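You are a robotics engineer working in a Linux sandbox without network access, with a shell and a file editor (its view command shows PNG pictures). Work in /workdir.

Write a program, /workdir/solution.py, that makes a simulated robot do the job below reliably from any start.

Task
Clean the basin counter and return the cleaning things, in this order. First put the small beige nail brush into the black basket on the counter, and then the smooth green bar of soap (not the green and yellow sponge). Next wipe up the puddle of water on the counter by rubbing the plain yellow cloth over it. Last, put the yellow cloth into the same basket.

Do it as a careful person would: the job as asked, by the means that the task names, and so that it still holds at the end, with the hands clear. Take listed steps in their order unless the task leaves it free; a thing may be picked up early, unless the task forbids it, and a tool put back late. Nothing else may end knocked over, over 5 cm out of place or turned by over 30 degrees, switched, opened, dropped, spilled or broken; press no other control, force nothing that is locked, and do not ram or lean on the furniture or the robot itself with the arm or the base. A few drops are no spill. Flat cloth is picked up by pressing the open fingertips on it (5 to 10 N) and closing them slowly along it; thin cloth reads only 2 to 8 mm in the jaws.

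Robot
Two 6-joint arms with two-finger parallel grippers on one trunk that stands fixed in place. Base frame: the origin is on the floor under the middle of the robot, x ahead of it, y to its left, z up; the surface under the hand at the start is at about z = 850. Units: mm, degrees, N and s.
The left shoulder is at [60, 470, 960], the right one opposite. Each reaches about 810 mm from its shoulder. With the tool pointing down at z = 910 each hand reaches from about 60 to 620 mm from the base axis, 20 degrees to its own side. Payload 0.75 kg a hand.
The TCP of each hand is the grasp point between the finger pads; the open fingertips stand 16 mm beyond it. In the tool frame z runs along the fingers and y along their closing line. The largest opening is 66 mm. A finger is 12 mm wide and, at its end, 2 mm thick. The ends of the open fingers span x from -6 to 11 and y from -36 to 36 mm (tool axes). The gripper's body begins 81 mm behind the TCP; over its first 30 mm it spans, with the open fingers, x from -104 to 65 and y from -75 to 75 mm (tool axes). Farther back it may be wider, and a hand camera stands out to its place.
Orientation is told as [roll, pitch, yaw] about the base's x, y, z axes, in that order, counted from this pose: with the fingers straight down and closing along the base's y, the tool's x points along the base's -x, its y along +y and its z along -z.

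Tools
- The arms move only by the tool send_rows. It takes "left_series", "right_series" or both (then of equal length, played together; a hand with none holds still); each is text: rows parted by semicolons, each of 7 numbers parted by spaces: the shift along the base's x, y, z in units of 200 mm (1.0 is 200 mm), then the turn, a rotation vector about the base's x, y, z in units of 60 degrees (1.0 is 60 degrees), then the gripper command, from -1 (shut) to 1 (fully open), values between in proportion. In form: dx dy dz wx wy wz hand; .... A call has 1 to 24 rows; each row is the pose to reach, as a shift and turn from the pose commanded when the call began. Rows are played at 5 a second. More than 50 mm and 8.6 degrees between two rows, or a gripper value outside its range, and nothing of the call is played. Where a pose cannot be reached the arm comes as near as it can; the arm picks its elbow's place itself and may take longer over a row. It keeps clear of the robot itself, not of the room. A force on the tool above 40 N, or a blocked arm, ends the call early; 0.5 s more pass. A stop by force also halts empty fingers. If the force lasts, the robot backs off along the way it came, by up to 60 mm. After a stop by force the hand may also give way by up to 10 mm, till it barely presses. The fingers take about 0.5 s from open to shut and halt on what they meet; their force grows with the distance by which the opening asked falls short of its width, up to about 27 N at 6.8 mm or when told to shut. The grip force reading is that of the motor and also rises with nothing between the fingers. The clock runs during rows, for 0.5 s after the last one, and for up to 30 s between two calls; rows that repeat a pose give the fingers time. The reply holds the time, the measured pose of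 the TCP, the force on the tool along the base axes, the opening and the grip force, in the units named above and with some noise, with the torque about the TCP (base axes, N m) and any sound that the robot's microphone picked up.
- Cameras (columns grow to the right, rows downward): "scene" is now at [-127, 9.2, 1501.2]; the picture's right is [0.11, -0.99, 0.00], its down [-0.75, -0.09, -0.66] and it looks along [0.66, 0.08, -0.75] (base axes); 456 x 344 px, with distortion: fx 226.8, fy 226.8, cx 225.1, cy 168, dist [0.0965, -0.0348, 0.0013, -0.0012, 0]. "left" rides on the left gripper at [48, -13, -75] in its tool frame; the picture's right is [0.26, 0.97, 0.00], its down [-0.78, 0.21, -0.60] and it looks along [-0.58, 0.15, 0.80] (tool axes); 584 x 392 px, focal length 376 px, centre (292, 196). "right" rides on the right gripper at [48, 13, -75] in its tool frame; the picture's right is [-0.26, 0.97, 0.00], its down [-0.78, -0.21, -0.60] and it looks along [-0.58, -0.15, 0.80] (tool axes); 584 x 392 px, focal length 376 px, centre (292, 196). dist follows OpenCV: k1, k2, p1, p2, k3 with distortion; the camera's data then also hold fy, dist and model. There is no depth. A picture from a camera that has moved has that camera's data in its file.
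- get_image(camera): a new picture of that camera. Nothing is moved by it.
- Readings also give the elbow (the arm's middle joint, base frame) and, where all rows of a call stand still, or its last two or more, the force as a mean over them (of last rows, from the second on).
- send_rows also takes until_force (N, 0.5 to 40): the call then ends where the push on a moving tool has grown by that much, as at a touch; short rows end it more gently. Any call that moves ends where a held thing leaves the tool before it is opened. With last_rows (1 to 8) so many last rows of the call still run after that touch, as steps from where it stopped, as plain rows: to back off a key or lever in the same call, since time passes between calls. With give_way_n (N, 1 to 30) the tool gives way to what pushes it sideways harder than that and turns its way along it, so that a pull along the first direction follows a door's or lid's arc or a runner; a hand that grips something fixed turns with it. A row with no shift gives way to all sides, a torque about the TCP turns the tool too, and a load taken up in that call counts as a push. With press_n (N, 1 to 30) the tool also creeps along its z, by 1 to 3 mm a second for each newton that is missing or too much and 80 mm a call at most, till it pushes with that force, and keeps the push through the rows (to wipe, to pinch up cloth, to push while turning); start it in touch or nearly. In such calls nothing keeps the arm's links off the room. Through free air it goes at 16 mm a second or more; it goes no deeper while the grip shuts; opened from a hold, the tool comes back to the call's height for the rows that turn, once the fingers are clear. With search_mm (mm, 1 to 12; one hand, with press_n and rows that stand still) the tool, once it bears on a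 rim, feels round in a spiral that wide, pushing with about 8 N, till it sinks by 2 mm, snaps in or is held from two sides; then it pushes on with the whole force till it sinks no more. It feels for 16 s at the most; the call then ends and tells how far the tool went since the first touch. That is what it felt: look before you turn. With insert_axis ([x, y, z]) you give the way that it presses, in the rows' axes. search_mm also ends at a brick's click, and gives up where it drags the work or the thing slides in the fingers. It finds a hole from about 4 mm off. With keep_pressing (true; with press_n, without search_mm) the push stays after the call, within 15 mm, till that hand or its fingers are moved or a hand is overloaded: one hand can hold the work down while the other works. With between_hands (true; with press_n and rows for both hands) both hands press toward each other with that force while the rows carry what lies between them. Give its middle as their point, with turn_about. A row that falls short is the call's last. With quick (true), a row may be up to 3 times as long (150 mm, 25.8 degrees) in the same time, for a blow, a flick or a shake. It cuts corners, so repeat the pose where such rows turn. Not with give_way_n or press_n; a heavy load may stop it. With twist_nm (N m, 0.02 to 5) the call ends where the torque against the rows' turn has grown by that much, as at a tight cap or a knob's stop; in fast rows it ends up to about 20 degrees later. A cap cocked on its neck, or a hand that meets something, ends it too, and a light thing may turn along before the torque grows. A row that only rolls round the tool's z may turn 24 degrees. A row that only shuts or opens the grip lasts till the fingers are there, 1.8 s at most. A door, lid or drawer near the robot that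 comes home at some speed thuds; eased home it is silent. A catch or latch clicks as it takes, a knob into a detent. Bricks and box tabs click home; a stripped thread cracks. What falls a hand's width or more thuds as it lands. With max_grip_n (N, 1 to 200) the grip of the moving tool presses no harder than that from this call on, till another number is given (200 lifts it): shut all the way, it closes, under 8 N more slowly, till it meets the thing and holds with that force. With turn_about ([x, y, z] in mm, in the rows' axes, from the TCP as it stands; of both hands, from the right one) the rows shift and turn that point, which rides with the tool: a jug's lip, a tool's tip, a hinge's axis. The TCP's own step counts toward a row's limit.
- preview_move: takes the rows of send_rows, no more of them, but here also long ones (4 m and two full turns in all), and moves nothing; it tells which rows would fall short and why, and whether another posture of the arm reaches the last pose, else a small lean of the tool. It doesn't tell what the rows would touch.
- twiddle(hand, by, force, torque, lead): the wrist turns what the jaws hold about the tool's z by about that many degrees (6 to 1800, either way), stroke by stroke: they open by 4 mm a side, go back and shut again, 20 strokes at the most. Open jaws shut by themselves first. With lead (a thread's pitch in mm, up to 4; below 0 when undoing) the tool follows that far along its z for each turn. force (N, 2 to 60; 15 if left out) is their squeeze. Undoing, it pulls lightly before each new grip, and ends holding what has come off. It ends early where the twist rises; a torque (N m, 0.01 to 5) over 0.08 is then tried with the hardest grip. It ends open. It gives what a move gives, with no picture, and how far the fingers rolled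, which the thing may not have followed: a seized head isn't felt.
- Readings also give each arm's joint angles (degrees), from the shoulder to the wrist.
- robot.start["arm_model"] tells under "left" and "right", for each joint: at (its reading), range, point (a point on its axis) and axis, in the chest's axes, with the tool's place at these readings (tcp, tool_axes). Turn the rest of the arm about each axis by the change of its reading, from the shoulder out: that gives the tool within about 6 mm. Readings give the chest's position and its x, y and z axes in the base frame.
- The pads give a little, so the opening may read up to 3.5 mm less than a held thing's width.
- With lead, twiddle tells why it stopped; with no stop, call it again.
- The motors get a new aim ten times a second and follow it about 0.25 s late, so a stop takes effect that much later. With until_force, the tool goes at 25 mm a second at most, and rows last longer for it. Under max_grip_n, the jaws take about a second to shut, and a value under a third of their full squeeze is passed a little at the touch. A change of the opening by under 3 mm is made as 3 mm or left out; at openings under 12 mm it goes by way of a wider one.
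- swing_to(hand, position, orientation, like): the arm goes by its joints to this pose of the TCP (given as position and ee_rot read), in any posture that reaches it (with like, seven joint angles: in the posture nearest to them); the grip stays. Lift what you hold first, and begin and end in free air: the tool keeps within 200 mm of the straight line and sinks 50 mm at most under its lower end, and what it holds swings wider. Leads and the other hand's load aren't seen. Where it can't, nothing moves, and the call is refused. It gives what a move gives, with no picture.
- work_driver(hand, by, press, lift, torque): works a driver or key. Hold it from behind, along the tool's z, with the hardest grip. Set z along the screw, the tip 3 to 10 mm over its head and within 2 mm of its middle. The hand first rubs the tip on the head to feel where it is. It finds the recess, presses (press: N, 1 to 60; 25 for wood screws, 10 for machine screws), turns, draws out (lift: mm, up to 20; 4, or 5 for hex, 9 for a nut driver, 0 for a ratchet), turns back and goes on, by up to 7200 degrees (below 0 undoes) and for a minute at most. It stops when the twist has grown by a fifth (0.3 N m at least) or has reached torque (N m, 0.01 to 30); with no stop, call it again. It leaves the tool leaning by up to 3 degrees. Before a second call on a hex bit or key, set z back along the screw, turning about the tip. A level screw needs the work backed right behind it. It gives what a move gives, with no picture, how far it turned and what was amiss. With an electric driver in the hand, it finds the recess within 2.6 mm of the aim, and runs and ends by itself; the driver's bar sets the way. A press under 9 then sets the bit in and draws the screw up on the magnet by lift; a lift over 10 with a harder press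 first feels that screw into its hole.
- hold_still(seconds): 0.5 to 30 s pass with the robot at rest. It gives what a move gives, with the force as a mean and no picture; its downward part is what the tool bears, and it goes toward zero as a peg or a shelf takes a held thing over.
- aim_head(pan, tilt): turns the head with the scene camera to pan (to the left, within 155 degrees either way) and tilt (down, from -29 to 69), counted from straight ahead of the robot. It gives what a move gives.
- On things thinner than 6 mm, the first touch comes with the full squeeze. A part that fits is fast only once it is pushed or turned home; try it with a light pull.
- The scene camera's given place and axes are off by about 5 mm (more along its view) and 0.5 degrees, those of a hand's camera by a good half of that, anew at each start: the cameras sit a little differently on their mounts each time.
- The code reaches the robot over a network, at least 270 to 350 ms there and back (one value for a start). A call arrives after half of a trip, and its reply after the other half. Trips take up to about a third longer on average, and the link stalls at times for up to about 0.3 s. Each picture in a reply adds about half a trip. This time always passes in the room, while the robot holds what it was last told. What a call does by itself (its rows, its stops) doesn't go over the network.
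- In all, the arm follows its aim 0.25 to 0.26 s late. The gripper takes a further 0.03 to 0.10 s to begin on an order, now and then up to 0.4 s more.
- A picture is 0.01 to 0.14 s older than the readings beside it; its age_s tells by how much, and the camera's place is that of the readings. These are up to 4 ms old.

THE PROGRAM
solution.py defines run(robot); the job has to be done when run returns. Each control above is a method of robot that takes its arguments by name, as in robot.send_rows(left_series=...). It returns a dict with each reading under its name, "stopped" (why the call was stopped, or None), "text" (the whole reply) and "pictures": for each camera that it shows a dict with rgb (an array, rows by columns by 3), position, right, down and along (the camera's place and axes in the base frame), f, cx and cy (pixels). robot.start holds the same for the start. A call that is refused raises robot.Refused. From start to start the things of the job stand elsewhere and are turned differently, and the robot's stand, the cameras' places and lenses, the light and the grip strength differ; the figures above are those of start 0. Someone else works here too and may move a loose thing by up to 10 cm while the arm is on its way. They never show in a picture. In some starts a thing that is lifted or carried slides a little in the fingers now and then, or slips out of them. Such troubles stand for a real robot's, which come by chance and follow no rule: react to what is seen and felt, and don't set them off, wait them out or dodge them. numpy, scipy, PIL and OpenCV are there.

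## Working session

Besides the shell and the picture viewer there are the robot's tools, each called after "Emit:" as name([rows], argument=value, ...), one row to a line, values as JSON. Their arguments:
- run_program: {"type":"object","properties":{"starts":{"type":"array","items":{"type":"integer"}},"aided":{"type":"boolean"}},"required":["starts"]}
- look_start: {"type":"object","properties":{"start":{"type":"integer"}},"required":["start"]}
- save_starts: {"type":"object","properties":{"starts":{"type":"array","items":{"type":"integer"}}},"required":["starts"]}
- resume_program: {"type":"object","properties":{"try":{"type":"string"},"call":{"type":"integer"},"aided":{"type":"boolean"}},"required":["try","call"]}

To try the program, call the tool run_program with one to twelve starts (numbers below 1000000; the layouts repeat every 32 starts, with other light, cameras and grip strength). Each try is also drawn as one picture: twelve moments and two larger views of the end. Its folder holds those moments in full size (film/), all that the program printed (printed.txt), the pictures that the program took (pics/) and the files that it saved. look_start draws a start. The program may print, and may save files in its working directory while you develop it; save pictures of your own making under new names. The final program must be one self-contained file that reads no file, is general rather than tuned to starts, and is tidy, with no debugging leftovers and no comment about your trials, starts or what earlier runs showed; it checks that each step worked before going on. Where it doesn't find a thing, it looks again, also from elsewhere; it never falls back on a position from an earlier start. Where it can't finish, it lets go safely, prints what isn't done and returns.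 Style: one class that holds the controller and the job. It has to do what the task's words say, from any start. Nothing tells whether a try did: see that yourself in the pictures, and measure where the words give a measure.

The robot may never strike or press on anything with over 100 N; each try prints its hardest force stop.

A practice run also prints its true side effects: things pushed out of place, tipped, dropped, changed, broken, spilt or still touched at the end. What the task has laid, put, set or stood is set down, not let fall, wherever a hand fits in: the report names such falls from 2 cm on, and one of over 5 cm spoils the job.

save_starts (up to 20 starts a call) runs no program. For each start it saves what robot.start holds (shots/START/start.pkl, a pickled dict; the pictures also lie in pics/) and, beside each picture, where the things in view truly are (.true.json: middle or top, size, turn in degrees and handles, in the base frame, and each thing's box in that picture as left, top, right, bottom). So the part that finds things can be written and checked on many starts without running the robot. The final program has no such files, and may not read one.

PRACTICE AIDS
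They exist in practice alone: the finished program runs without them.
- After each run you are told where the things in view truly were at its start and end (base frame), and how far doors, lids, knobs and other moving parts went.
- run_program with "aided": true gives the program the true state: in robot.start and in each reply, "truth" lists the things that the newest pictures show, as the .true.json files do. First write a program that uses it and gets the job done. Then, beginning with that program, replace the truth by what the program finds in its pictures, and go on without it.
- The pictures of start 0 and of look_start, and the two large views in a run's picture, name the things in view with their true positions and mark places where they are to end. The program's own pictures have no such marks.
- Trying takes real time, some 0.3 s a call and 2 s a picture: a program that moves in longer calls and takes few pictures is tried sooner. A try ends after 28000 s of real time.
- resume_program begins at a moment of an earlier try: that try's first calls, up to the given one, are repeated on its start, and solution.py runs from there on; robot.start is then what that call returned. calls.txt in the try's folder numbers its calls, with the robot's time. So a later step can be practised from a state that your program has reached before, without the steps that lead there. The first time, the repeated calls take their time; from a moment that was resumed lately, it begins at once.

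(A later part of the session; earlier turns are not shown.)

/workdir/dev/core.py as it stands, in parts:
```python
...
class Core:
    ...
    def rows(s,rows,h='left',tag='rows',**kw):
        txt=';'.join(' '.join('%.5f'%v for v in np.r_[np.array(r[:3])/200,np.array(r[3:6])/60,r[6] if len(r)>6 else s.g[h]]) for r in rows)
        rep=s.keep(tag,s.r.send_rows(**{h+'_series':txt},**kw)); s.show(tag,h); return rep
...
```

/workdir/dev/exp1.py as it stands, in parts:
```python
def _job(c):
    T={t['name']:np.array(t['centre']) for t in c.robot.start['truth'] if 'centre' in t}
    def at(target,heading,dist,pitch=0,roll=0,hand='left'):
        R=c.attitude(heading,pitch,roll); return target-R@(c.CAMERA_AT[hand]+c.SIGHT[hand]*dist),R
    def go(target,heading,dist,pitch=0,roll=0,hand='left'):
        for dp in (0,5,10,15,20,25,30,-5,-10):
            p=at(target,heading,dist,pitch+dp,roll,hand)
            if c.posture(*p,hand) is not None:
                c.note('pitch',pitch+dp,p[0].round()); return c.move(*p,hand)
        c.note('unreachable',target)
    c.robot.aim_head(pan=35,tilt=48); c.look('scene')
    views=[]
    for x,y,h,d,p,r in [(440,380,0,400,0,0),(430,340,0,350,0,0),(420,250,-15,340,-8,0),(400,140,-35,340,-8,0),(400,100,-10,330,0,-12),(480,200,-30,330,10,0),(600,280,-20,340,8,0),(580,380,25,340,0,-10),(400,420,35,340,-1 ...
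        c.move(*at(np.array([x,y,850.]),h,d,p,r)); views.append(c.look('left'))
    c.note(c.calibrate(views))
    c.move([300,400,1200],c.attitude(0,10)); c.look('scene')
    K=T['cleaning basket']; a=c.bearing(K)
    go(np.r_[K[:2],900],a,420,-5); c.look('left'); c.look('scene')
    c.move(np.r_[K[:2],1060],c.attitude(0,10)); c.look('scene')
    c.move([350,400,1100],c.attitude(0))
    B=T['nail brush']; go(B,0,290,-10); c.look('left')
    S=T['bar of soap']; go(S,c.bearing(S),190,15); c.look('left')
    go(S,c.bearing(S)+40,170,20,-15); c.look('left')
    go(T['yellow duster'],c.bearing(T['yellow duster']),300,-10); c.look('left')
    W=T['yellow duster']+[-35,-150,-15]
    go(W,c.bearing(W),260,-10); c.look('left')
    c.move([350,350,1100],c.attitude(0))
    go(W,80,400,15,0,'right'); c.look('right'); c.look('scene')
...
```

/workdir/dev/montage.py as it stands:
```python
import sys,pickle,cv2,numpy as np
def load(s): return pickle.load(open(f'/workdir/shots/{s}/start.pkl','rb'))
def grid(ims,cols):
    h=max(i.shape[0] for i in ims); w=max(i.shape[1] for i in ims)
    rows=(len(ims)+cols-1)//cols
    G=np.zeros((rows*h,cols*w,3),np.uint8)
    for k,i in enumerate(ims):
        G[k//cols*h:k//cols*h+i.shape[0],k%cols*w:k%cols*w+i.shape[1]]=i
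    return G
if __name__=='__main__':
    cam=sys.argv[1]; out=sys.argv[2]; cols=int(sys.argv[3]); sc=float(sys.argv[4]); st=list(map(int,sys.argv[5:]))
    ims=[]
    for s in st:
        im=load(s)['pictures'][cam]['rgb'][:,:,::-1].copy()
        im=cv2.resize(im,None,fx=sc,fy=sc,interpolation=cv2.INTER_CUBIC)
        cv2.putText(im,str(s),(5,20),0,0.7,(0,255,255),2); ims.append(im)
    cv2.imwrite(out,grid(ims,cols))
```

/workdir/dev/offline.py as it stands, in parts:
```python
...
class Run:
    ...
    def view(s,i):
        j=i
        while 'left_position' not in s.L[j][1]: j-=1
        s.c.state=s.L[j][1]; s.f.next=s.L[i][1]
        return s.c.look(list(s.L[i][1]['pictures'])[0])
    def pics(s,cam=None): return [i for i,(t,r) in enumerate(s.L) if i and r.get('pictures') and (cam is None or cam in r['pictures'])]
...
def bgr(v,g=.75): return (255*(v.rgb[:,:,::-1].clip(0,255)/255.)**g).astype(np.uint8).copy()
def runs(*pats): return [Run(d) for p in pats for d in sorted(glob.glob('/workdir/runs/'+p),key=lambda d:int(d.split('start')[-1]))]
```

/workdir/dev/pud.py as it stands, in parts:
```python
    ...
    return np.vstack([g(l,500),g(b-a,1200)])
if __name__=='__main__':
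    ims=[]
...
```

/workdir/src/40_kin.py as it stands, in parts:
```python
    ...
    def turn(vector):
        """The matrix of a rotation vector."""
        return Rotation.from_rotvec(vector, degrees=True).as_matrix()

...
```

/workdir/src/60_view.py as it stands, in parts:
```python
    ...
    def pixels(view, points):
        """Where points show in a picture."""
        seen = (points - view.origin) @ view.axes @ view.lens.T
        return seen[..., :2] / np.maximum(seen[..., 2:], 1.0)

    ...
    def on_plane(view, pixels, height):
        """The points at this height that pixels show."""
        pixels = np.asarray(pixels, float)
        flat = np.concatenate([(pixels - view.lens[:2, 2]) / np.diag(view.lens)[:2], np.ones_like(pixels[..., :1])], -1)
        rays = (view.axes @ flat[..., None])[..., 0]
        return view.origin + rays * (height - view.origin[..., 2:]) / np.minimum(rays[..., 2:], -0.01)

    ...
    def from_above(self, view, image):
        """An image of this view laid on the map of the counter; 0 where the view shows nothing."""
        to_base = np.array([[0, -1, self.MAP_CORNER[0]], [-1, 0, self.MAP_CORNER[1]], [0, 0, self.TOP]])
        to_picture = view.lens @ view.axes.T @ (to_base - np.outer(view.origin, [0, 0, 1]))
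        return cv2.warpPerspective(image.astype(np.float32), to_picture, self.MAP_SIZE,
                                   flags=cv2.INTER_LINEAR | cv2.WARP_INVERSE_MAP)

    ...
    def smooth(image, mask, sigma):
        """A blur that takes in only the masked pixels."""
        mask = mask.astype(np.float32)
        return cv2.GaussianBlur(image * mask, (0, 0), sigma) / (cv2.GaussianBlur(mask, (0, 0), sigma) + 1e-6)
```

View /workdir/dev/m1.png

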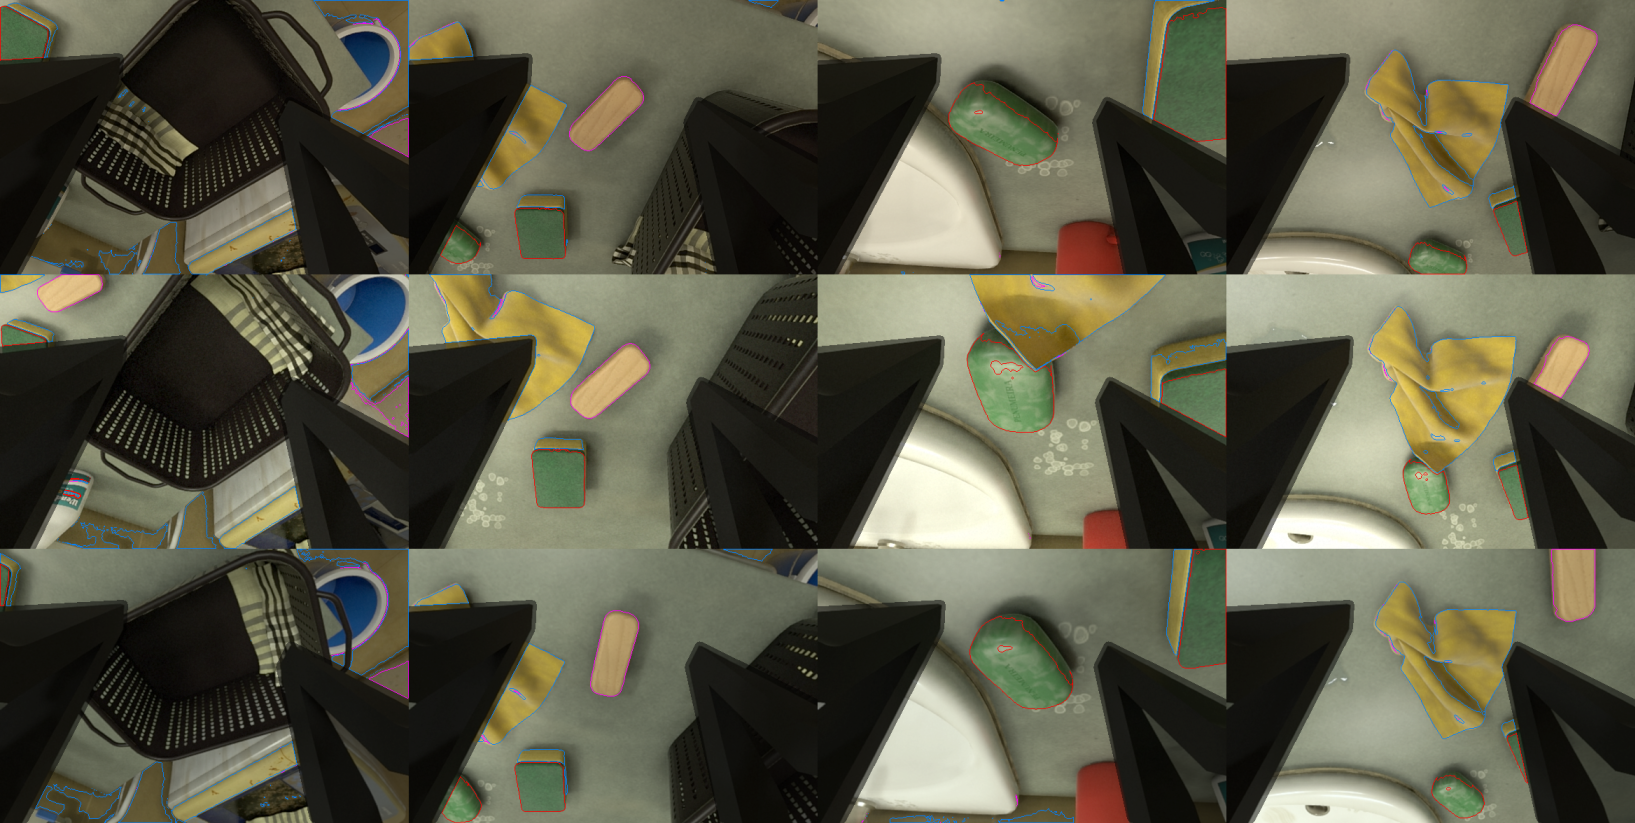

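```bash
cd /workdir && cat > dev/t3.py <<'EOF'
import sys,time; sys.path.insert(0,'/workdir/dev')
from offline import *
R=runs('008*','009*'); rows=[]
for r in R:
  c=r.c
  for i in r.pics():
    v=r.view(i); a,b,l=v.red,v.blue,v.light
    m=((a<-0.1)&(b<0.05)&(l>-1.6)&v.free).astype(np.uint8)
    if v.camera!='scene': m=cv2.morphologyEx(m,cv2.MORPH_OPEN,np.ones((5,5)))
    n,lab,st,cen=cv2.connectedComponentsWithStats(m)
    yel=(a>0.0)&(b<-0.2)&(b<-1.45*a)
    for k in range(1,n):
        p=c.on_plane(v,cen[k],870); mm=(p-v.origin)@v.axes[:,2]/v.lens[0,0]; ray=(p-v.origin)/np.linalg.norm(p-v.origin); area=st[k,4]*mm*mm*(ray@v.axes[:,2])
        if area<500 or not(150<p[0]<780 and -100<p[1]<900): continue
        d={n:np.linalg.norm(p[:2]-r.T[n]['centre'][:2]) for n in('bar of soap',)}
        cl=np.array(r.T['yellow duster']['centre'][:2]); d['sponge']=np.linalg.norm(p[:2]-cl-[163,102])
        nm=min(d,key=d.get); nm=nm if d[nm]<60 else 'other'
        B=lab==k; w=max(1,int(round(8/mm))); ring=(cv2.dilate(B.astype(np.uint8),np.ones((2*w+1,)*2))>0)&~B
        core=cv2.erode(B.astype(np.uint8),np.ones((2*max(1,int(3/mm))+1,)*2))>0
        if core.sum()<5: core=B
        cut=(ring&~v.free).any() or st[k,0]==0 or st[k,1]==0 or st[k,0]+st[k,2]==m.shape[1] or st[k,1]+st[k,3]==m.shape[0]
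        rows.append((v.camera,nm,cut,area,np.percentile(l[core],80),np.percentile(a[core],85)-np.percentile(a[core],15),np.median(a[core]),np.median((b-a)[core]),np.percentile(l[core],85)-np.percentile(l[core],15),yel[ring].mean(),d[nm] if nm!='other' else 0,r.n,i))
pickle.dump(rows,open('dev/rows.pkl','wb'))
np.set_printoptions(precision=2,suppress=True,linewidth=200)
print('area l80 aspread a b-a lspread yellow dist')
for cam in('scene','left'):
  for nm in('bar of soap','sponge','other'):
    for cut in(False,True):
        X=np.array([x[3:11] for x in rows if x[:3]==(cam,nm,cut)])
        if len(X): print(cam,nm,cut,len(X),'\n  ',*[np.percentile(X[:,j],[0,5,50,95,100]) if j else np.percentile(X[:,j],[0,5,50,95,100]).astype(int) for j in range(8)])
EOF
python dev/t3.py
```

```text
area l80 aspread a b-a lspread yellow dist
scene bar of soap False 70 
   [3147 3227 3700 4105 4134] [-0.02 -0.    0.05  0.11  0.13] [0.09 0.1  0.13 0.16 0.17] [-0.34 -0.34 -0.31 -0.28 -0.28] [0.03 0.04 0.05 0.06 0.06] [0.2  0.22 0.43 0.56 0.59] [0.   0.   0.   0.16 0.17] [ 1.25  1.88 12.76 31.08 38.85]
scene sponge False 63 
   [3555 3565 3891 4031 4122] [-0.38 -0.36 -0.26 -0.21 -0.18] [0.05 0.05 0.07 0.08 0.1 ] [-0.33 -0.33 -0.3  -0.28 -0.27] [0.11 0.11 0.12 0.14 0.14] [0.03 0.03 0.05 0.08 0.08] [0.1  0.11 0.22 0.29 0.3 ] [ 4.01  4.62 12.52 22.15 23.35]
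scene sponge True 6 
   [1850 1957 2889 4041 4127] [-0.34 -0.33 -0.28 -0.22 -0.2 ] [0.04 0.04 0.06 0.09 0.09] [-0.33 -0.32 -0.29 -0.27 -0.27] [0.1  0.11 0.12 0.13 0.13] [0.06 0.06 0.07 0.08 0.08] [0.15 0.15 0.21 0.27 0.28] [ 2.33  4.48 15.07 25.82 26.4 ]
left bar of soap False 75 
   [2556 3006 3535 3882 4070] [-0.16 -0.06  0.1   0.27  0.33] [0.16 0.18 0.2  0.23 0.24] [-0.4  -0.39 -0.32 -0.28 -0.26] [0.04 0.05 0.06 0.08 0.09] [0.22 0.29 0.61 0.72 0.78] [0.   0.   0.01 0.2  0.23] [ 0.5   2.1  11.06 25.94 36.85]
left bar of soap True 86 
   [ 516  821 2587 3629 3681] [-0.22 -0.12  0.09  0.4   0.47] [0.13 0.18 0.21 0.25 0.3 ] [-0.44 -0.4  -0.33 -0.26 -0.23] [-0.02  0.03  0.06  0.08  0.09] [0.21 0.29 0.66 0.86 0.99] [0.   0.   0.01 0.2  0.27] [ 3.15  6.47 17.71 40.66 51.49]
left sponge False 59 
   [3816 4087 4545 6051 6144] [-0.24 -0.22 -0.15 -0.04  0.  ] [0.05 0.06 0.07 0.1  0.11] [-0.49 -0.48 -0.35 -0.3  -0.28] [0.13 0.14 0.15 0.19 0.2 ] [0.05 0.05 0.08 0.11 0.12] [0.13 0.15 0.23 0.33 0.37] [ 1.6   3.7  12.26 27.15 29.82]
left sponge True 86 
   [ 515  685 2639 5557 5672] [-0.55 -0.45 -0.26 -0.04  0.06] [0.04 0.05 0.09 0.13 0.16] [-0.48 -0.46 -0.37 -0.28 -0.17] [0.11 0.13 0.16 0.18 0.19] [0.05 0.07 0.1  0.21 0.37] [0.06 0.15 0.32 0.77 0.89] [ 1.5   4.6  17.99 39.18 50.86]
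```

```bash
cd /workdir && cat > src/80_find.py <<'EOF'

    # ------------------------------------------------------------------ finding things

    @staticmethod
    def rings(sections, arc=7):
        """Points round a body that is given by rounded rectangles: (half length, half width, radius, height)."""
        angles = np.radians(np.linspace(0, 90, arc) + np.arange(0, 360, 90)[:, None])
        round_ = np.stack([np.cos(angles), np.sin(angles)], -1)
        sides = np.sign(round_[:, [1]])
        return np.concatenate([np.c_[(sides * (np.array([length, width]) - radius) + radius * round_).reshape(-1, 2),
                                     np.full(4 * arc, height)] for length, width, radius, height in sections])

    def placed(self, points, place):
        """Points of a body that stands at (x, y, z of its foot, yaw)."""
        return points @ self.turn([0, 0, place[3]]).T + place[:3]

    @staticmethod
    def coloured(view, kind):
        """The pixels that have the colour of this kind of thing."""
        red, blue, light = view.red, view.blue, view.light
        if kind == "brush":
            mask = (red > 0.14) & (red < 0.45) & (blue < -0.45 * red) & (blue > -1.3 * red) & (light > -0.9)
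        elif kind == "cloth":
            mask = (red > 0.06) & (red < 0.4) & (blue < -0.25) & (blue < -1.45 * red) & (light > -0.9)
        elif kind == "soap":
            mask = (red < -0.1) & (blue < 0.05) & (light > -1.6)
        else:
            mask = light < -0.95
        return (mask & view.free).astype(np.uint8)

    def outline(self, view, region, ignored):
        """The pixels on a region's edge, save where it meets the picture's border or ignored pixels."""
        contours = cv2.findContours(region.astype(np.uint8), cv2.RETR_EXTERNAL, cv2.CHAIN_APPROX_NONE)[0]
        edge = max(contours, key=cv2.contourArea)[:, 0]
        unclear = cv2.dilate((ignored | ~view.free).astype(np.uint8), np.ones((9, 9)),
                             borderType=cv2.BORDER_CONSTANT, borderValue=1)
        return edge[unclear[edge[:, 1], edge[:, 0]] == 0].astype(float)

    def edge_gaps(self, view, edge, body, place):
        """How far each edge pixel lies outside the picture of a convex body, in mm at the body."""
        corners = self.pixels(view, self.placed(body, place))
        hull = corners[cv2.convexHull(corners.astype(np.float32), returnPoints=False)[:, 0]]
        sides = np.roll(hull, -1, axis=0) - hull
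        normals = sides[:, ::-1] * [1, -1] / (np.linalg.norm(sides, axis=1, keepdims=True) + 1e-9)
        gaps = (edge @ normals.T - (hull * normals).sum(axis=1)).max(axis=1) + 0.5
        return gaps * ((place[:3] - view.origin) @ view.axes[:, 2]) / view.lens[0, 0]

    def fit_outline(self, view, edge, body, starts, tolerance):
        """The place of a body that best explains an outline, and the share of the outline that it explains."""
        edge = edge[::len(edge) // 150 + 1]
        fits = []
        for start in starts:
            free = np.array(start, float)[[0, 1, 3]]
            for scale in (4 * tolerance, tolerance):
                fit = least_squares(lambda p: self.edge_gaps(view, edge, body, np.array([p[0], p[1], start[2], p[2]])),
                                    free, loss="cauchy", f_scale=scale, diff_step=1e-5, max_nfev=25)
                free = fit.x
            fits.append((fit.cost, np.array([free[0], free[1], start[2], free[2]]), np.mean(np.abs(fit.fun) < 2 * tolerance)))
        return min(fits, key=lambda fit: fit[0])[1:]
EOF
cat > dev/t4.py <<'EOF'
import sys,time; sys.path.insert(0,'/workdir/dev')
from offline import *
from scipy.optimize import least_squares
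np.set_printoptions(precision=1,suppress=True,linewidth=200)
R=runs('008*','009*')
def edge(c,v,kind,at):
    m=cv2.morphologyEx(c.coloured(v,kind),cv2.MORPH_OPEN,np.ones((5,5)))
    n,lab,st,cen=cv2.connectedComponentsWithStats(m)
    ks=[k for k in range(1,n) if st[k,4]>400 and np.linalg.norm(c.on_plane(v,cen[k],875)[:2]-at[:2])<50]
    if not ks: return None
    k=max(ks,key=lambda k:st[k,4])
    cl=cv2.morphologyEx(c.coloured(v,'cloth'),cv2.MORPH_OPEN,np.ones((7,7)))>0
    return c.outline(v,lab==k,cl)
for kind,name,idx,p0,body in (('brush','nail brush',(4,6,8,18,20,22,32,38),[47.5,18,12,18,2],lambda p:[(p[0]-p[4],p[1]-p[4],p[2]-p[4],34),(p[0],p[1],p[2],34-p[4]*1.5),(p[0],p[1],p[2],p[3])]),
   ('soap','bar of soap',(14,16,34,36),[43.5,28.5,22,3,10],lambda p:[(p[0],p[1],p[2],15)]+[(p[0]-i,p[1]-i,p[2]-i,15+s*h) for i,h in((p[3],9),(p[4],15)) for s in(1,-1)])):
    D=[]
    for r in R:
        t=r.T[name]
        for i in idx:
            v=r.view(i); e=edge(r.c,v,kind,np.array(t['centre']))
            if e is not None and len(e)>120: D.append((r,i,v,e[::len(e)//80+1],np.r_[t['centre'][:2],850,t['yaw']]))
    p=np.array(p0,float)
    for it in range(4):
        B=CC.rings(body(p)); P=[r.c.fit_outline(v,e,B,[s],1.0) for r,i,v,e,s in D]
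        p=least_squares(lambda p:np.concatenate([r.c.edge_gaps(v,e,CC.rings(body(p)),q[0]) for (r,i,v,e,s),q in zip(D,P)]),p,loss='cauchy',diff_step=1e-3,max_nfev=15).x
    print(kind,p)
    for r in R:
        print(r.n,*[f'{i}:{(q[0]-s)[[0,1,3]]}{q[1]:.1f}' for (rr,i,v,e,s),q in zip(D,P) if rr is r])
EOF
python dev/t4.py
```

```text
brush [47.8 18.6 13.  17.8  1.5]
1 4:[15.1 -7.5 -0.8]1.0 6:[15.3 -7.7 -0.6]1.0 22:[15.1 -7.7 -0.7]1.0 32:[15.  -6.4 -1. ]1.0 38:[15.7 -7.2 -0.5]1.0
9 4:[-1.4 -4.   0.4]1.0 6:[-1.8 -3.9  0.1]1.0 18:[-1.6 -3.3  0.1]1.0 20:[-1.5 -3.2  0.2]1.0 22:[-1.8 -3.7  0.5]1.0 32:[-1.1 -3.6 -0.1]1.0 38:[-1.4 -3.7  0.4]1.0
0 4:[ 6.3  0.8 -0.1]1.0 6:[6.3 0.6 0.2]1.0 8:[6.2 0.1 0.2]1.0 20:[ 6.3  0.8 -0.1]1.0 22:[ 6.3  0.5 -0. ]1.0 32:[ 6.2  0.6 -0.1]1.0 38:[6.3 0.2 0.2]1.0
2 4:[-3.   0.8 -0.2]1.0 6:[-3.2  0.2 -0.1]1.0 8:[-2.7  0.3 -0.1]1.0 18:[-2.8  1.  -0.5]1.0 20:[-2.8  0.7  0.2]1.0 22:[-2.5  0.7 -0.2]0.8 32:[-3.   0.6 -0. ]1.0 38:[-2.5  0.5 -0.2]0.9
3 20:[1.7 3.1 0.8]1.0 22:[1.3 3.  1.2]1.0 32:[1.3 3.  1.1]1.0
4 4:[0.6 0.5 0.1]1.0 6:[0.5 0.5 0.1]1.0 8:[ 0.5  0.1 -0.2]1.0 20:[0.9 0.7 0.4]1.0 22:[0.6 0.5 0.1]1.0 32:[0.7 0.4 0. ]1.0
5 4:[4.1 5.1 1.1]1.0 6:[4.1 5.  1.2]1.0 8:[4.1 4.6 0.9]1.0 20:[4.4 5.  1.3]1.0 22:[3.9 4.8 0.8]1.0 32:[4.1 5.  1.1]1.0 38:[4.1 4.9 1.4]1.0
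6 4:[ 0.6 -5.3 -0.6]1.0 6:[ 0.7 -5.7 -0.5]1.0 20:[ 0.4 -5.6 -0.5]1.0 22:[ 0.9 -5.8 -0.5]1.0 32:[ 1.  -5.7 -0.5]1.0 38:[ 0.9 -5.7 -0.3]1.0
7 4:[-0.8  4.5  0.1]1.0 6:[-1.   4.5  0.2]1.0 8:[-0.9  4.1  0.3]1.0 20:[-0.9  4.4  0.1]1.0 22:[-0.8  4.4  0.2]1.0 32:[-0.6  4.8  0. ]1.0 38:[-0.8  4.1 -0.2]1.0
13 4:[  1.5 -14.1  -1.9]0.9 6:[  0.8 -14.1  -1.6]1.0 18:[  1.1 -13.4  -2.2]1.0 20:[  1.  -13.7  -1.9]1.0 22:[  0.7 -14.   -1.9]1.0 32:[  1.3 -13.8  -2. ]1.0 38:[  1.  -13.9  -1.9]1.0
16 4:[-2.3 18.   1.5]1.0 6:[-2.5 17.4  1.3]1.0 18:[-2.2 17.5  1.9]1.0 20:[-2.3 17.4  1.8]1.0 32:[-2.  18.3  1.8]1.0
20 4:[ 1.2 -1.5 -0.7]1.0 6:[ 1.4 -1.3  0.3]1.0 8:[ 1.2 -1.8 -0.1]1.0 18:[ 1.4 -1.5  0.2]1.0 20:[ 1.6 -1.4 -0.2]1.0 22:[ 1.2 -1.6  0.1]1.0 32:[ 1.2 -1.4 -0.2]1.0 38:[ 1.5 -1.5 -0.1]1.0
24 4:[ -4.7 -10.7  -1.2]0.9 6:[ -4.7 -10.8  -1. ]0.9 8:[ -4.8 -11.4  -0.2]1.0 18:[ -4.6 -10.8  -1.2]1.0 20:[ -4.4 -10.5  -1.2]1.0 22:[ -4.8 -10.7  -0.9]0.9 32:[ -4.3 -10.3  -1.4]1.0 38:[ -4.8 -11.2  -1.3]1.0
27 4:[10.6 -9.2 -1. ]1.0 6:[10.6 -9.  -0.9]1.0 8:[10.5 -9.3 -0.9]1.0 20:[10.6 -8.9 -0.9]1.0 22:[10.6 -9.1 -1.2]1.0 32:[11.  -8.9 -1.1]1.0 38:[10.7 -9.2 -1. ]1.0
soap [43.6 27.4 21.9  1.3  7.6]
1 16:[ 13.2 -10.    0.7]1.0 34:[ 14.6 -10.3  -0.1]1.0 36:[ 14.2 -10.5   0.9]1.0
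9 14:[-2.4 -4.7  1.1]1.0 16:[-1.3 -4.7 -0.1]1.0 34:[-0.9 -3.6  0.8]1.0 36:[-1.6 -2.7  0.3]0.9
0 14:[5.5 0.3 2.1]1.0 16:[6.2 0.6 0.7]1.0 34:[6.4 1.1 0.8]1.0 36:[6.1 1.4 1.2]1.0
2 14:[-2.3  1.3  0.3]0.9 16:[-2.6  1.1 -0.6]0.8 34:[-1.7  1.6 -1.4]0.8 36:[-1.4  2.  -2.3]0.6
3 14:[2.8 6.2 1.8]1.0 16:[3.2 6.2 2.1]1.0 34:[3.3 6.7 1.5]1.0 36:[2.8 7.7 1.2]1.0
4 16:[ 0.7  0.4 -0.2]1.0 34:[ 1.1  0.5 -0.6]1.0 36:[1.8 1.1 0.5]0.8
5 16:[ 4.7  8.5 -0.4]1.0 34:[-21.5  23.    0.3]1.0 36:[-20.9  24.2   1.7]0.7
6 16:[-0.5 -9.  -0.4]1.0 34:[ 0.4 -8.9 -0.1]0.9 36:[-0.3 -7.9  1. ]0.9
7 16:[0.3 8.4 0.9]1.0 34:[0.4 8.4 0.4]1.0 36:[0.2 8.2 0.7]1.0
13 14:[ -4.1 -19.4  -1.6]1.0 16:[ -3.4 -19.3  -1.5]1.0 34:[ -3.5 -18.4  -2.3]1.0 36:[ -3.9 -18.2  -2.1]1.0
16 16:[ 8.7 26.8  3.1]1.0 34:[ 8.1 27.9  3. ]1.0 36:[ 6.6 28.5  1.2]1.0
20 16:[-0.4 -2.6 -0.5]1.0 34:[-0.4 -2.6 -0.3]1.0 36:[-0.1 -2.5 -0. ]1.0
24 14:[ -6.9 -13.2   0.5]1.0 16:[ -6.2 -13.2   0.5]1.0 34:[ -6.9 -12.9  -0.4]1.0 36:[ -7.4 -12.7  -1.9]1.0
27 14:[  6.6 -15.8  -1.8]1.0 16:[  7.4 -17.   -1. ]1.0 34:[  7.5 -17.3  -1.9]1.0 36:[  7.1 -16.8  -1.3]1.0
```

```bash
cd /workdir && cat > dev/t5.py <<'EOF'
import sys,time; sys.path.insert(0,'/workdir/dev')
from offline import *
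from scipy.optimize import least_squares
np.set_printoptions(precision=1,suppress=True,linewidth=200)
R=runs('009_start2','009_start7','009_start16','009_start24')
B=CC.rings([(125,90,30,0),(168,131,55,138),(166,129,53,146)])
ims=[]
for r in R:
    c=r.c; t=r.T['cleaning basket']; s=np.r_[t['centre'][:2],850,t['yaw']]
    for i in (26,20,24,44):
        v=r.view(i); im=bgr(v,.5); m=c.coloured(v,'basket')
        cs,_=cv2.findContours(m,cv2.RETR_EXTERNAL,cv2.CHAIN_APPROX_NONE); cv2.drawContours(im,cs,-1,(0,0,255),1)
        for p in c.pixels(v,c.placed(B,s)): cv2.circle(im,tuple(p.round().astype(int).tolist()),0 if v.camera=='scene' else 1,(0,255,0),-1)
        im[~v.free]=im[~v.free]//2+np.array([80,0,0],np.uint8)
        ims.append(im if v.camera!='scene' else cv2.resize(im[50:190,90:298],None,fx=2.8,fy=2.8,interpolation=cv2.INTER_NEAREST))
cv2.imwrite('dev/m1.png',cv2.resize(grid(ims,4),None,fx=.7,fy=.7,interpolation=cv2.INTER_AREA))
EOF
python dev/t5.py
```

```text
(no output)
```

View /workdir/dev/m1.png

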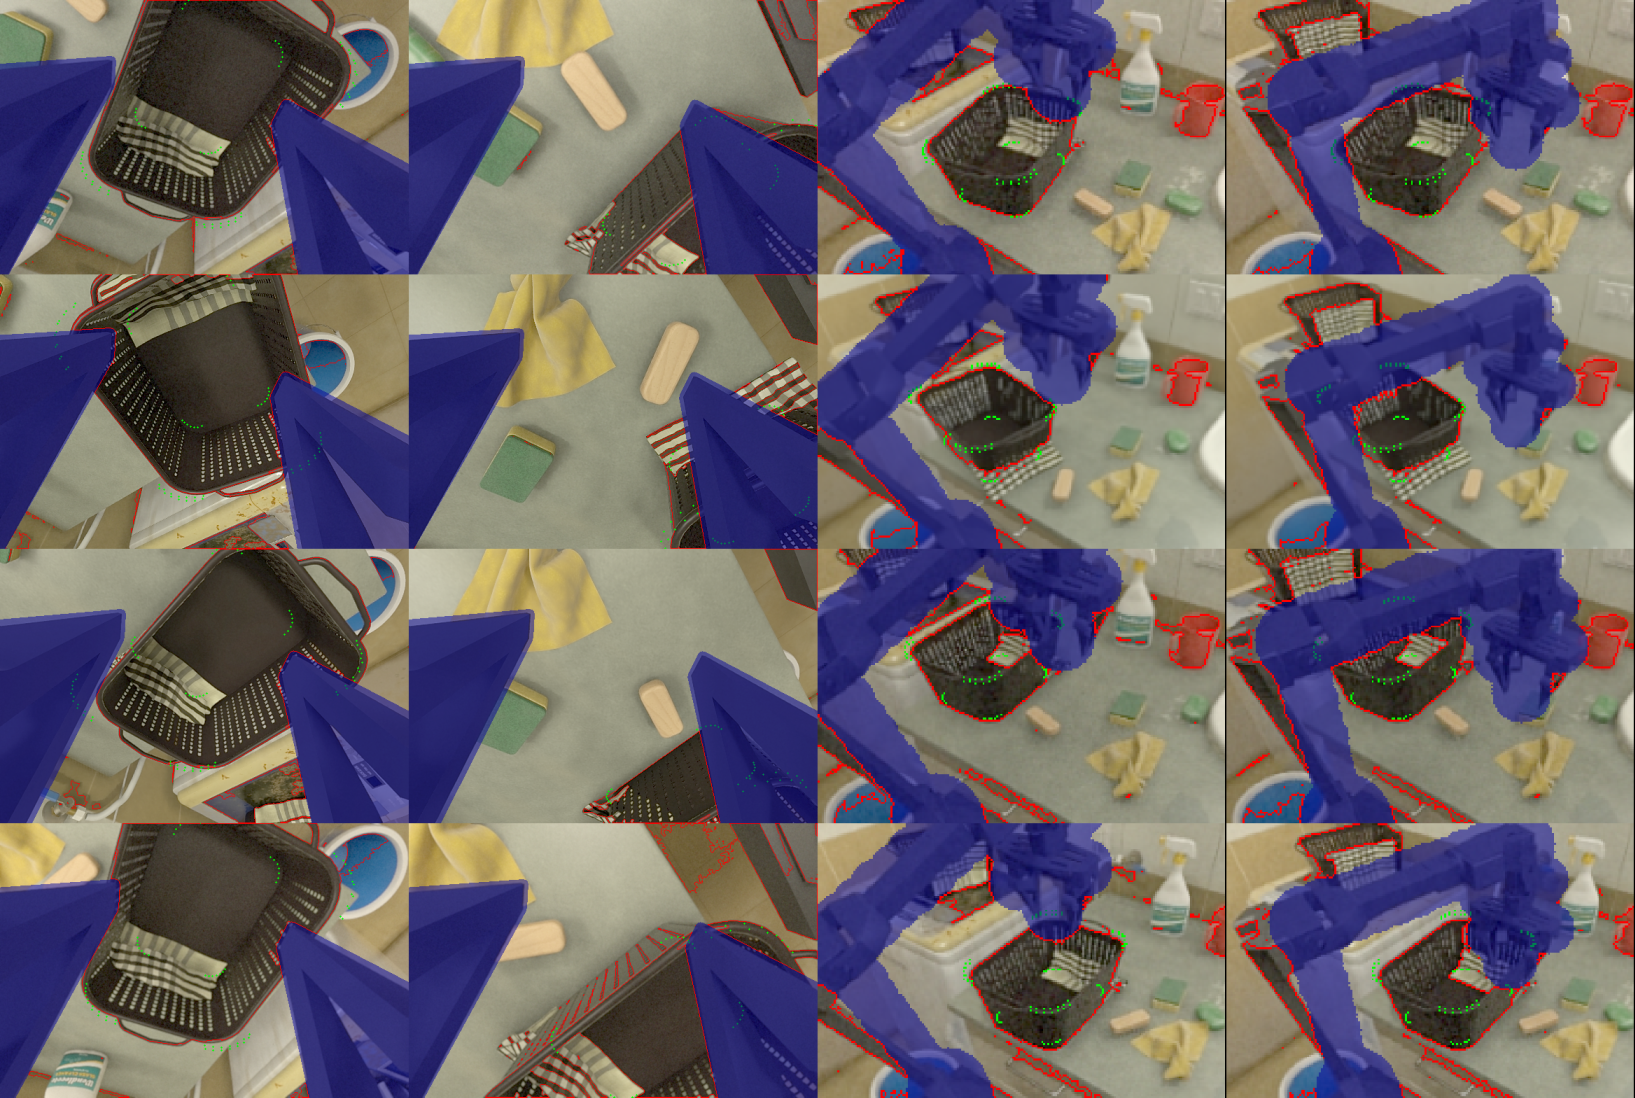

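```bash
cd /workdir && python - <<'EOF'
s=open('src/80_find.py').read()
s=s.replace('''        edge = max(contours, key=cv2.contourArea)[:, 0]
''','''        edge = np.concatenate([np.zeros((0, 1, 2), int), *contours])[:, 0]
''')
open('src/80_find.py','w').write(s)
EOF
cat > dev/t6.py <<'EOF'
import sys,time; sys.path.insert(0,'/workdir/dev')
from offline import *
from scipy.optimize import least_squares
np.set_printoptions(precision=1,suppress=True,linewidth=200)
R=runs('008*','009*')
def disc(n): return cv2.getStructuringElement(cv2.MORPH_ELLIPSE,(n,n))
def edge(c,v,B,s):
    m=c.coloured(v,'basket'); a,b=(3,3) if v.camera=='scene' else (9,21)
    m=cv2.morphologyEx(cv2.morphologyEx(m,cv2.MORPH_CLOSE,disc(a)),cv2.MORPH_OPEN,disc(b))
    e=c.outline(v,m,~v.free); 
    if not len(e): return e
    return e[np.abs(c.edge_gaps(v,e,B,s))<45]
body=lambda p:[(p[0],p[1],p[2],0),(p[3],p[4],p[5],138),(p[3]-2,p[4]-2,p[5]-2,146)]
p=np.array([125,90,30,158,131,50.]); D=[]
for r in R:
    t=r.T['cleaning basket']
    for i in (26,4,6,18,20,32,24,29):
        v=r.view(i); s=np.r_[t['centre'][:2],850,t['yaw']]; e=edge(r.c,v,CC.rings(body(p)),s)
        if len(e)>(60 if v.camera=='scene' else 200): D.append((r,i,v,e[::len(e)//100+1],s))
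# joint fit of hand views per run
def fitrun(r,B,s):
    S=[d for d in D if d[0] is r and d[2].camera=='left']
    for sc in (8,2): s=np.insert(least_squares(lambda q:np.concatenate([r.c.edge_gaps(v,e,B,np.insert(q,2,850)) for _,i,v,e,_ in S]),s[[0,1,3]],loss='cauchy',f_scale=sc,diff_step=1e-5).x,2,850)
    return s
P={r:np.r_[r.T['cleaning basket']['centre'][:2],850,r.T['cleaning basket']['yaw']] for r in R}
for it in range(5):
    P={r:fitrun(r,CC.rings(body(p)),P[r]) for r in R}
    p=least_squares(lambda p:np.concatenate([r.c.edge_gaps(v,e,CC.rings(body(p)),P[r]) for (r,i,v,e,s) in D if v.camera=='left']),p,loss='cauchy',f_scale=1.5,diff_step=1e-3,max_nfev=15).x
    print(p)
B=CC.rings(body(p))
for r in R:
    out=[]
    for (rr,i,v,e,s) in D:
        if rr is r and i in(26,24,29):
            q,sh=r.c.fit_outline(v,e,B,[s],2.5 if i==26 else 4); out.append(f'{i}:{(q-P[r])[[0,1,3]]}{sh:.2f} n{len(e)}')
    print(r.n,(P[r]-[*r.T['cleaning basket']['centre'][:2],850,r.T['cleaning basket']['yaw']])[[0,1,3]],*out)
EOF
python dev/t6.py
```

```text
[129.8  90.8  39.8 158.5 130.5  62.6]
[130.1  91.3  39.7 159.1 129.   63.8]
[130.5  91.8  39.5 159.5 127.6  62.7]
[130.9  92.4  39.4 159.7 126.2  60.4]
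[131.2  92.9  39.1 159.8 125.   57.8]
1 [ 12.9 -11.5  -1.4] 26:[-0.4  0.8  0.4]0.96 n90 24:[-27.4  -2.8   2.2]0.91 n82 29:[-27.7  -1.1   1.3]0.85 n71
9 [ -7.5 -11.5  -0.1] 26:[ 2.   5.6 -0.1]0.70 n90 24:[-3.6  8.  -0. ]0.89 n83 29:[-3.   8.3  0.2]0.83 n89
0 [-0.6 -6.8 -0.5] 26:[ 1.7  4.3 -1. ]0.79 n92 24:[-13.7  -6.8   0.3]0.78 n99 29:[-12.2  -7.1  -0.1]0.81 n81
2 [-4.5 -6.9  2.9] 26:[-2.8  5.4 -2.7]0.90 n88 24:[ 6.8  6.4 -3.5]0.96 n72 29:[ 6.7  4.6 -1.9]0.83 n71
3 [-7.4 -2.8  0.8] 26:[ 1.4  5.6 -0.9]1.00 n91 24:[-5.9 -1.8 -0. ]0.92 n74 29:[-7.  -0.9 -0.9]0.88 n73
4 [-3.6 -1.8 -0.3] 26:[ 0.2 -0.8 -0. ]0.87 n90 24:[-6.1 -3.1  0.9]0.92 n53 29:[-5.2 -5.8  2.7]0.93 n85
5 [-5.4  1.1 -1.4] 26:[0.4 0.1 1. ]0.88 n99 24:[ -8.7 -17.7   1. ]0.84 n63 29:[ -8.1 -15.5   2.8]0.76 n54
6 [ -0.4 -11.4  -2. ] 26:[0.3 1.7 0.6]0.87 n93 24:[-4.8  1.7  1.6]0.79 n94 29:[-7.1  2.9  2.8]0.79 n71
7 [-8.  -0.1  1.7] 26:[ 0.2  0.1 -0.9]0.76 n87 24:[ 10.  -13.   -3.7]0.60 n68 29:[20.2 21.3  1.3]0.60 n96
13 [ -0.5 -19.6   0.1] 26:[ 0.7  5.2 -0.8]0.79 n91 24:[-17.2  -6.7   2.8]0.91 n69 29:[-18.2  -4.9   1. ]0.90 n68
16 [-11.4  12.8   2.8] 26:[-0.1  5.3 -1.4]0.98 n93 24:[  5.4 -27.3  -3.6]0.82 n72 29:[  4.8 -27.4  -1.8]0.75 n53
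20 [-2.  -6.5 -0.2] 26:[-0.2  1.4 -0.4]0.80 n94 24:[-23.5 -16.9   1.5]0.78 n76 29:[-26.2 -15.    1.6]0.84 n74
24 [ -6.1 -11.9  -1.3] 26:[0.5 0.3 0.5]0.86 n90 24:[-8.2 -5.7  1.8]0.93 n85 29:[-8.5 -5.7  1.9]0.89 n90
27 [ 11.7 -15.1  -1.7] 26:[ 0.3 -0.1 -0.2]0.92 n89 24:[-19.2  21.9   2.5]0.83 n58 29:[-23.1  26.8   7.2]0.68 n53
```

```bash
cd /workdir && cat > dev/t7.py <<'EOF'
import sys,time; sys.path.insert(0,'/workdir/dev')
from offline import *
from scipy.optimize import least_squares
np.set_printoptions(precision=1,suppress=True,linewidth=200)
R=runs('008*','009*')
G={1:([15.2,-7.5],[14,-10.2]),9:([-1.5,-3.6],[-1.3,-4]),0:([6.3,.5],[6.2,.8]),2:([-2.8,.6],[-2.3,1.3]),3:([1.4,3],[3,6.4]),4:([.6,.5],[.9,.5]),5:([4.1,5],[4.7,8.5]),6:([.8,-5.7],[0,-8.8]),7:([-.8,4.4],[.3,8.4]),13:([1,-13.9],[-3.6,-18.8]),16:([-2.2,17.6],[8.3,27.4]),20:([1.3,-1.5],[-.4,-2.6]),24:([-4.7,-10.8],[-6.7,-13.1]),27:([10.6,-9.1],[7.2,-16.8])}
def gauge(r):
    A=np.array([r.T[n]['centre'][:2] for n in('nail brush','bar of soap')]); Bq=A+G[r.n]; z=lambda X:X[...,0]+1j*X[...,1]
    a,b=z(A),z(Bq); w=(b[1]-b[0])/(a[1]-a[0]); w/=abs(w); k=z(np.array(r.T['cleaning basket']['centre'])); k=(k-a.mean())*w+b.mean()
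    return np.array([k.real,k.imag,850,r.T['cleaning basket']['yaw']+np.degrees(np.angle(w))])
def disc(n): return cv2.getStructuringElement(cv2.MORPH_ELLIPSE,(n,n))
def edge(c,v,B,s):
    m=c.coloured(v,'basket'); a,b=(3,3) if v.camera=='scene' else (9,21)
    m=cv2.morphologyEx(cv2.morphologyEx(m,cv2.MORPH_CLOSE,disc(a)),cv2.MORPH_OPEN,disc(b))
    e=c.outline(v,m,~v.free); 
    if not len(e): return e
    return e[np.abs(c.edge_gaps(v,e,B,s))<45]
body=lambda p:[(p[0],p[1],p[2],0),(p[3],p[4],p[5],p[6]-8),(p[3]-2,p[4]-2,p[5]-2,p[6])]
if __name__=='__main__':
  p=np.array([125,90,30,158,125,50.,146]); D=[]; P={r:gauge(r) for r in R}
  for r in R:
    for i in (26,4,6,18,20,32):
        v=r.view(i); s=P[r]; e=edge(r.c,v,CC.rings(body(p)),s)
        if len(e)>(60 if v.camera=='scene' else 200): D.append((r,i,v,e[::len(e)//100+1],s))
  for sc in (5,2): p=least_squares(lambda p:np.concatenate([r.c.edge_gaps(v,e,CC.rings(body(p)),P[r]) for (r,i,v,e,s) in D]),p,loss='cauchy',f_scale=sc,diff_step=1e-3,max_nfev=25).x; print(p)
  B=CC.rings(body(p)); ims=[]
  for (r,i,v,e,s) in D:
    if i==26:
        q,sh=r.c.fit_outline(v,e,B,[s],2); print(r.n,(q-s)[[0,1,3]],round(sh,2))
    if r.n in(7,16,9) and i in(26,4,32):
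        im=bgr(v,.5)
        for x in e: cv2.circle(im,tuple(x.astype(int).tolist()),1,(0,0,255),-1)
        for k in range(3): cv2.polylines(im,[r.c.pixels(v,r.c.placed(B[28*k:28*k+28],s)).round().astype(np.int32)],True,(0,255,0),1)
        ims.append(im)
  cv2.imwrite('dev/m1.png',cv2.resize(grid(ims[:6],3),None,fx=.9,fy=.9,interpolation=cv2.INTER_AREA))
EOF
python dev/t7.py
```

```text
[135.  100.8  44.4 164.4 126.2  64.  141.1]
[135.6 101.6  45.3 164.3 126.3  65.3 140.8]
1 [-0.7  0.   0.2] 0.94
9 [-0.6 -0.2  0.2] 0.68
0 [-0.1  3.6 -1.1] 0.57
2 [-1.3  0.5 -0.8] 0.85
3 [-0.9 -0.2 -0.2] 0.92
4 [-0.  -0.1 -0.9] 0.74
5 [-2.5 -2.3 -0.6] 0.77
6 [-0.1  0.4 -1. ] 0.86
7 [-1.9 -3.9 -0.8] 0.72
13 [-1.8  0.2  1.4] 0.83
16 [ 2.2  0.7 -0.7] 0.88
20 [-0.7 -1.   0.4] 0.75
24 [-0.9  1.1 -0.3] 0.73
27 [-0.6  0.1  0.1] 0.77
```

View /workdir/dev/m1.png

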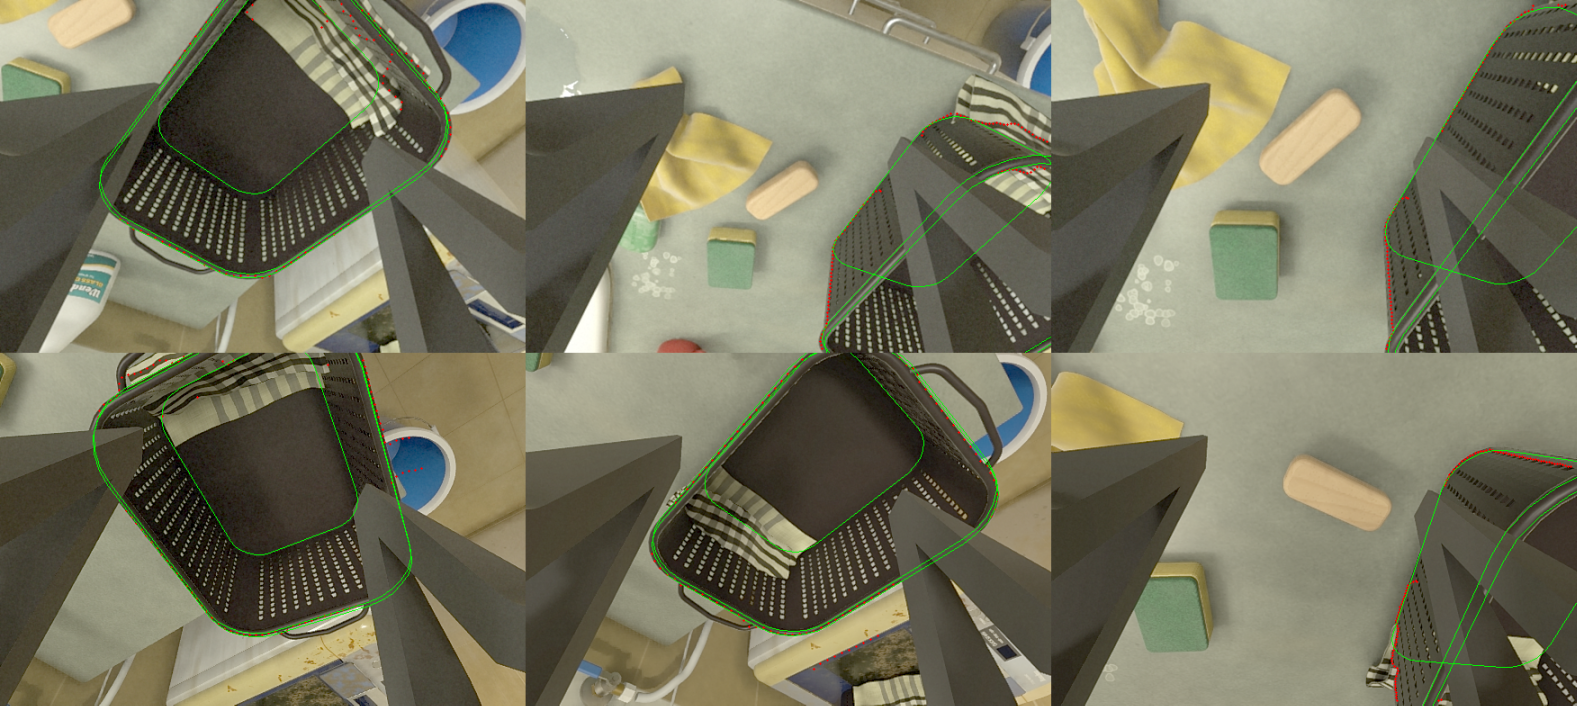

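```bash
cd /workdir && cat > dev/t8.py <<'EOF'
import sys,time; sys.path.insert(0,'/workdir/dev')
from offline import *
R=runs('009_start6','009_start24','009_start4','009_start13','009_start16','009_start0')
def wet(c,v):
    ok=cv2.erode(v.counter.astype(np.uint8),np.ones((3,3) if v.camera=='scene' else (7,7)))
    mask=c.from_above(v,ok)>0.99
    tint=c.from_above(v,v.blue-v.red); light=c.from_above(v,v.light)
    return mask,tint,light
ims=[]
for i in (24,40,43):
  for r in R:
    v=r.view(i); m,t,l=wet(r.c,v); t=r.c.smooth(t,m,2.5)
    im=cv2.cvtColor(np.clip(100+t*1500,0,255).astype(np.uint8),cv2.COLOR_GRAY2BGR); im[~m]=(60,0,0)
    ims.append(cv2.resize(im[200:,270:720],None,fx=.6,fy=.6,interpolation=cv2.INTER_AREA))
cv2.imwrite('dev/m1.png',grid(ims,6))
EOF
python dev/t8.py
```

```text
(no output)
```

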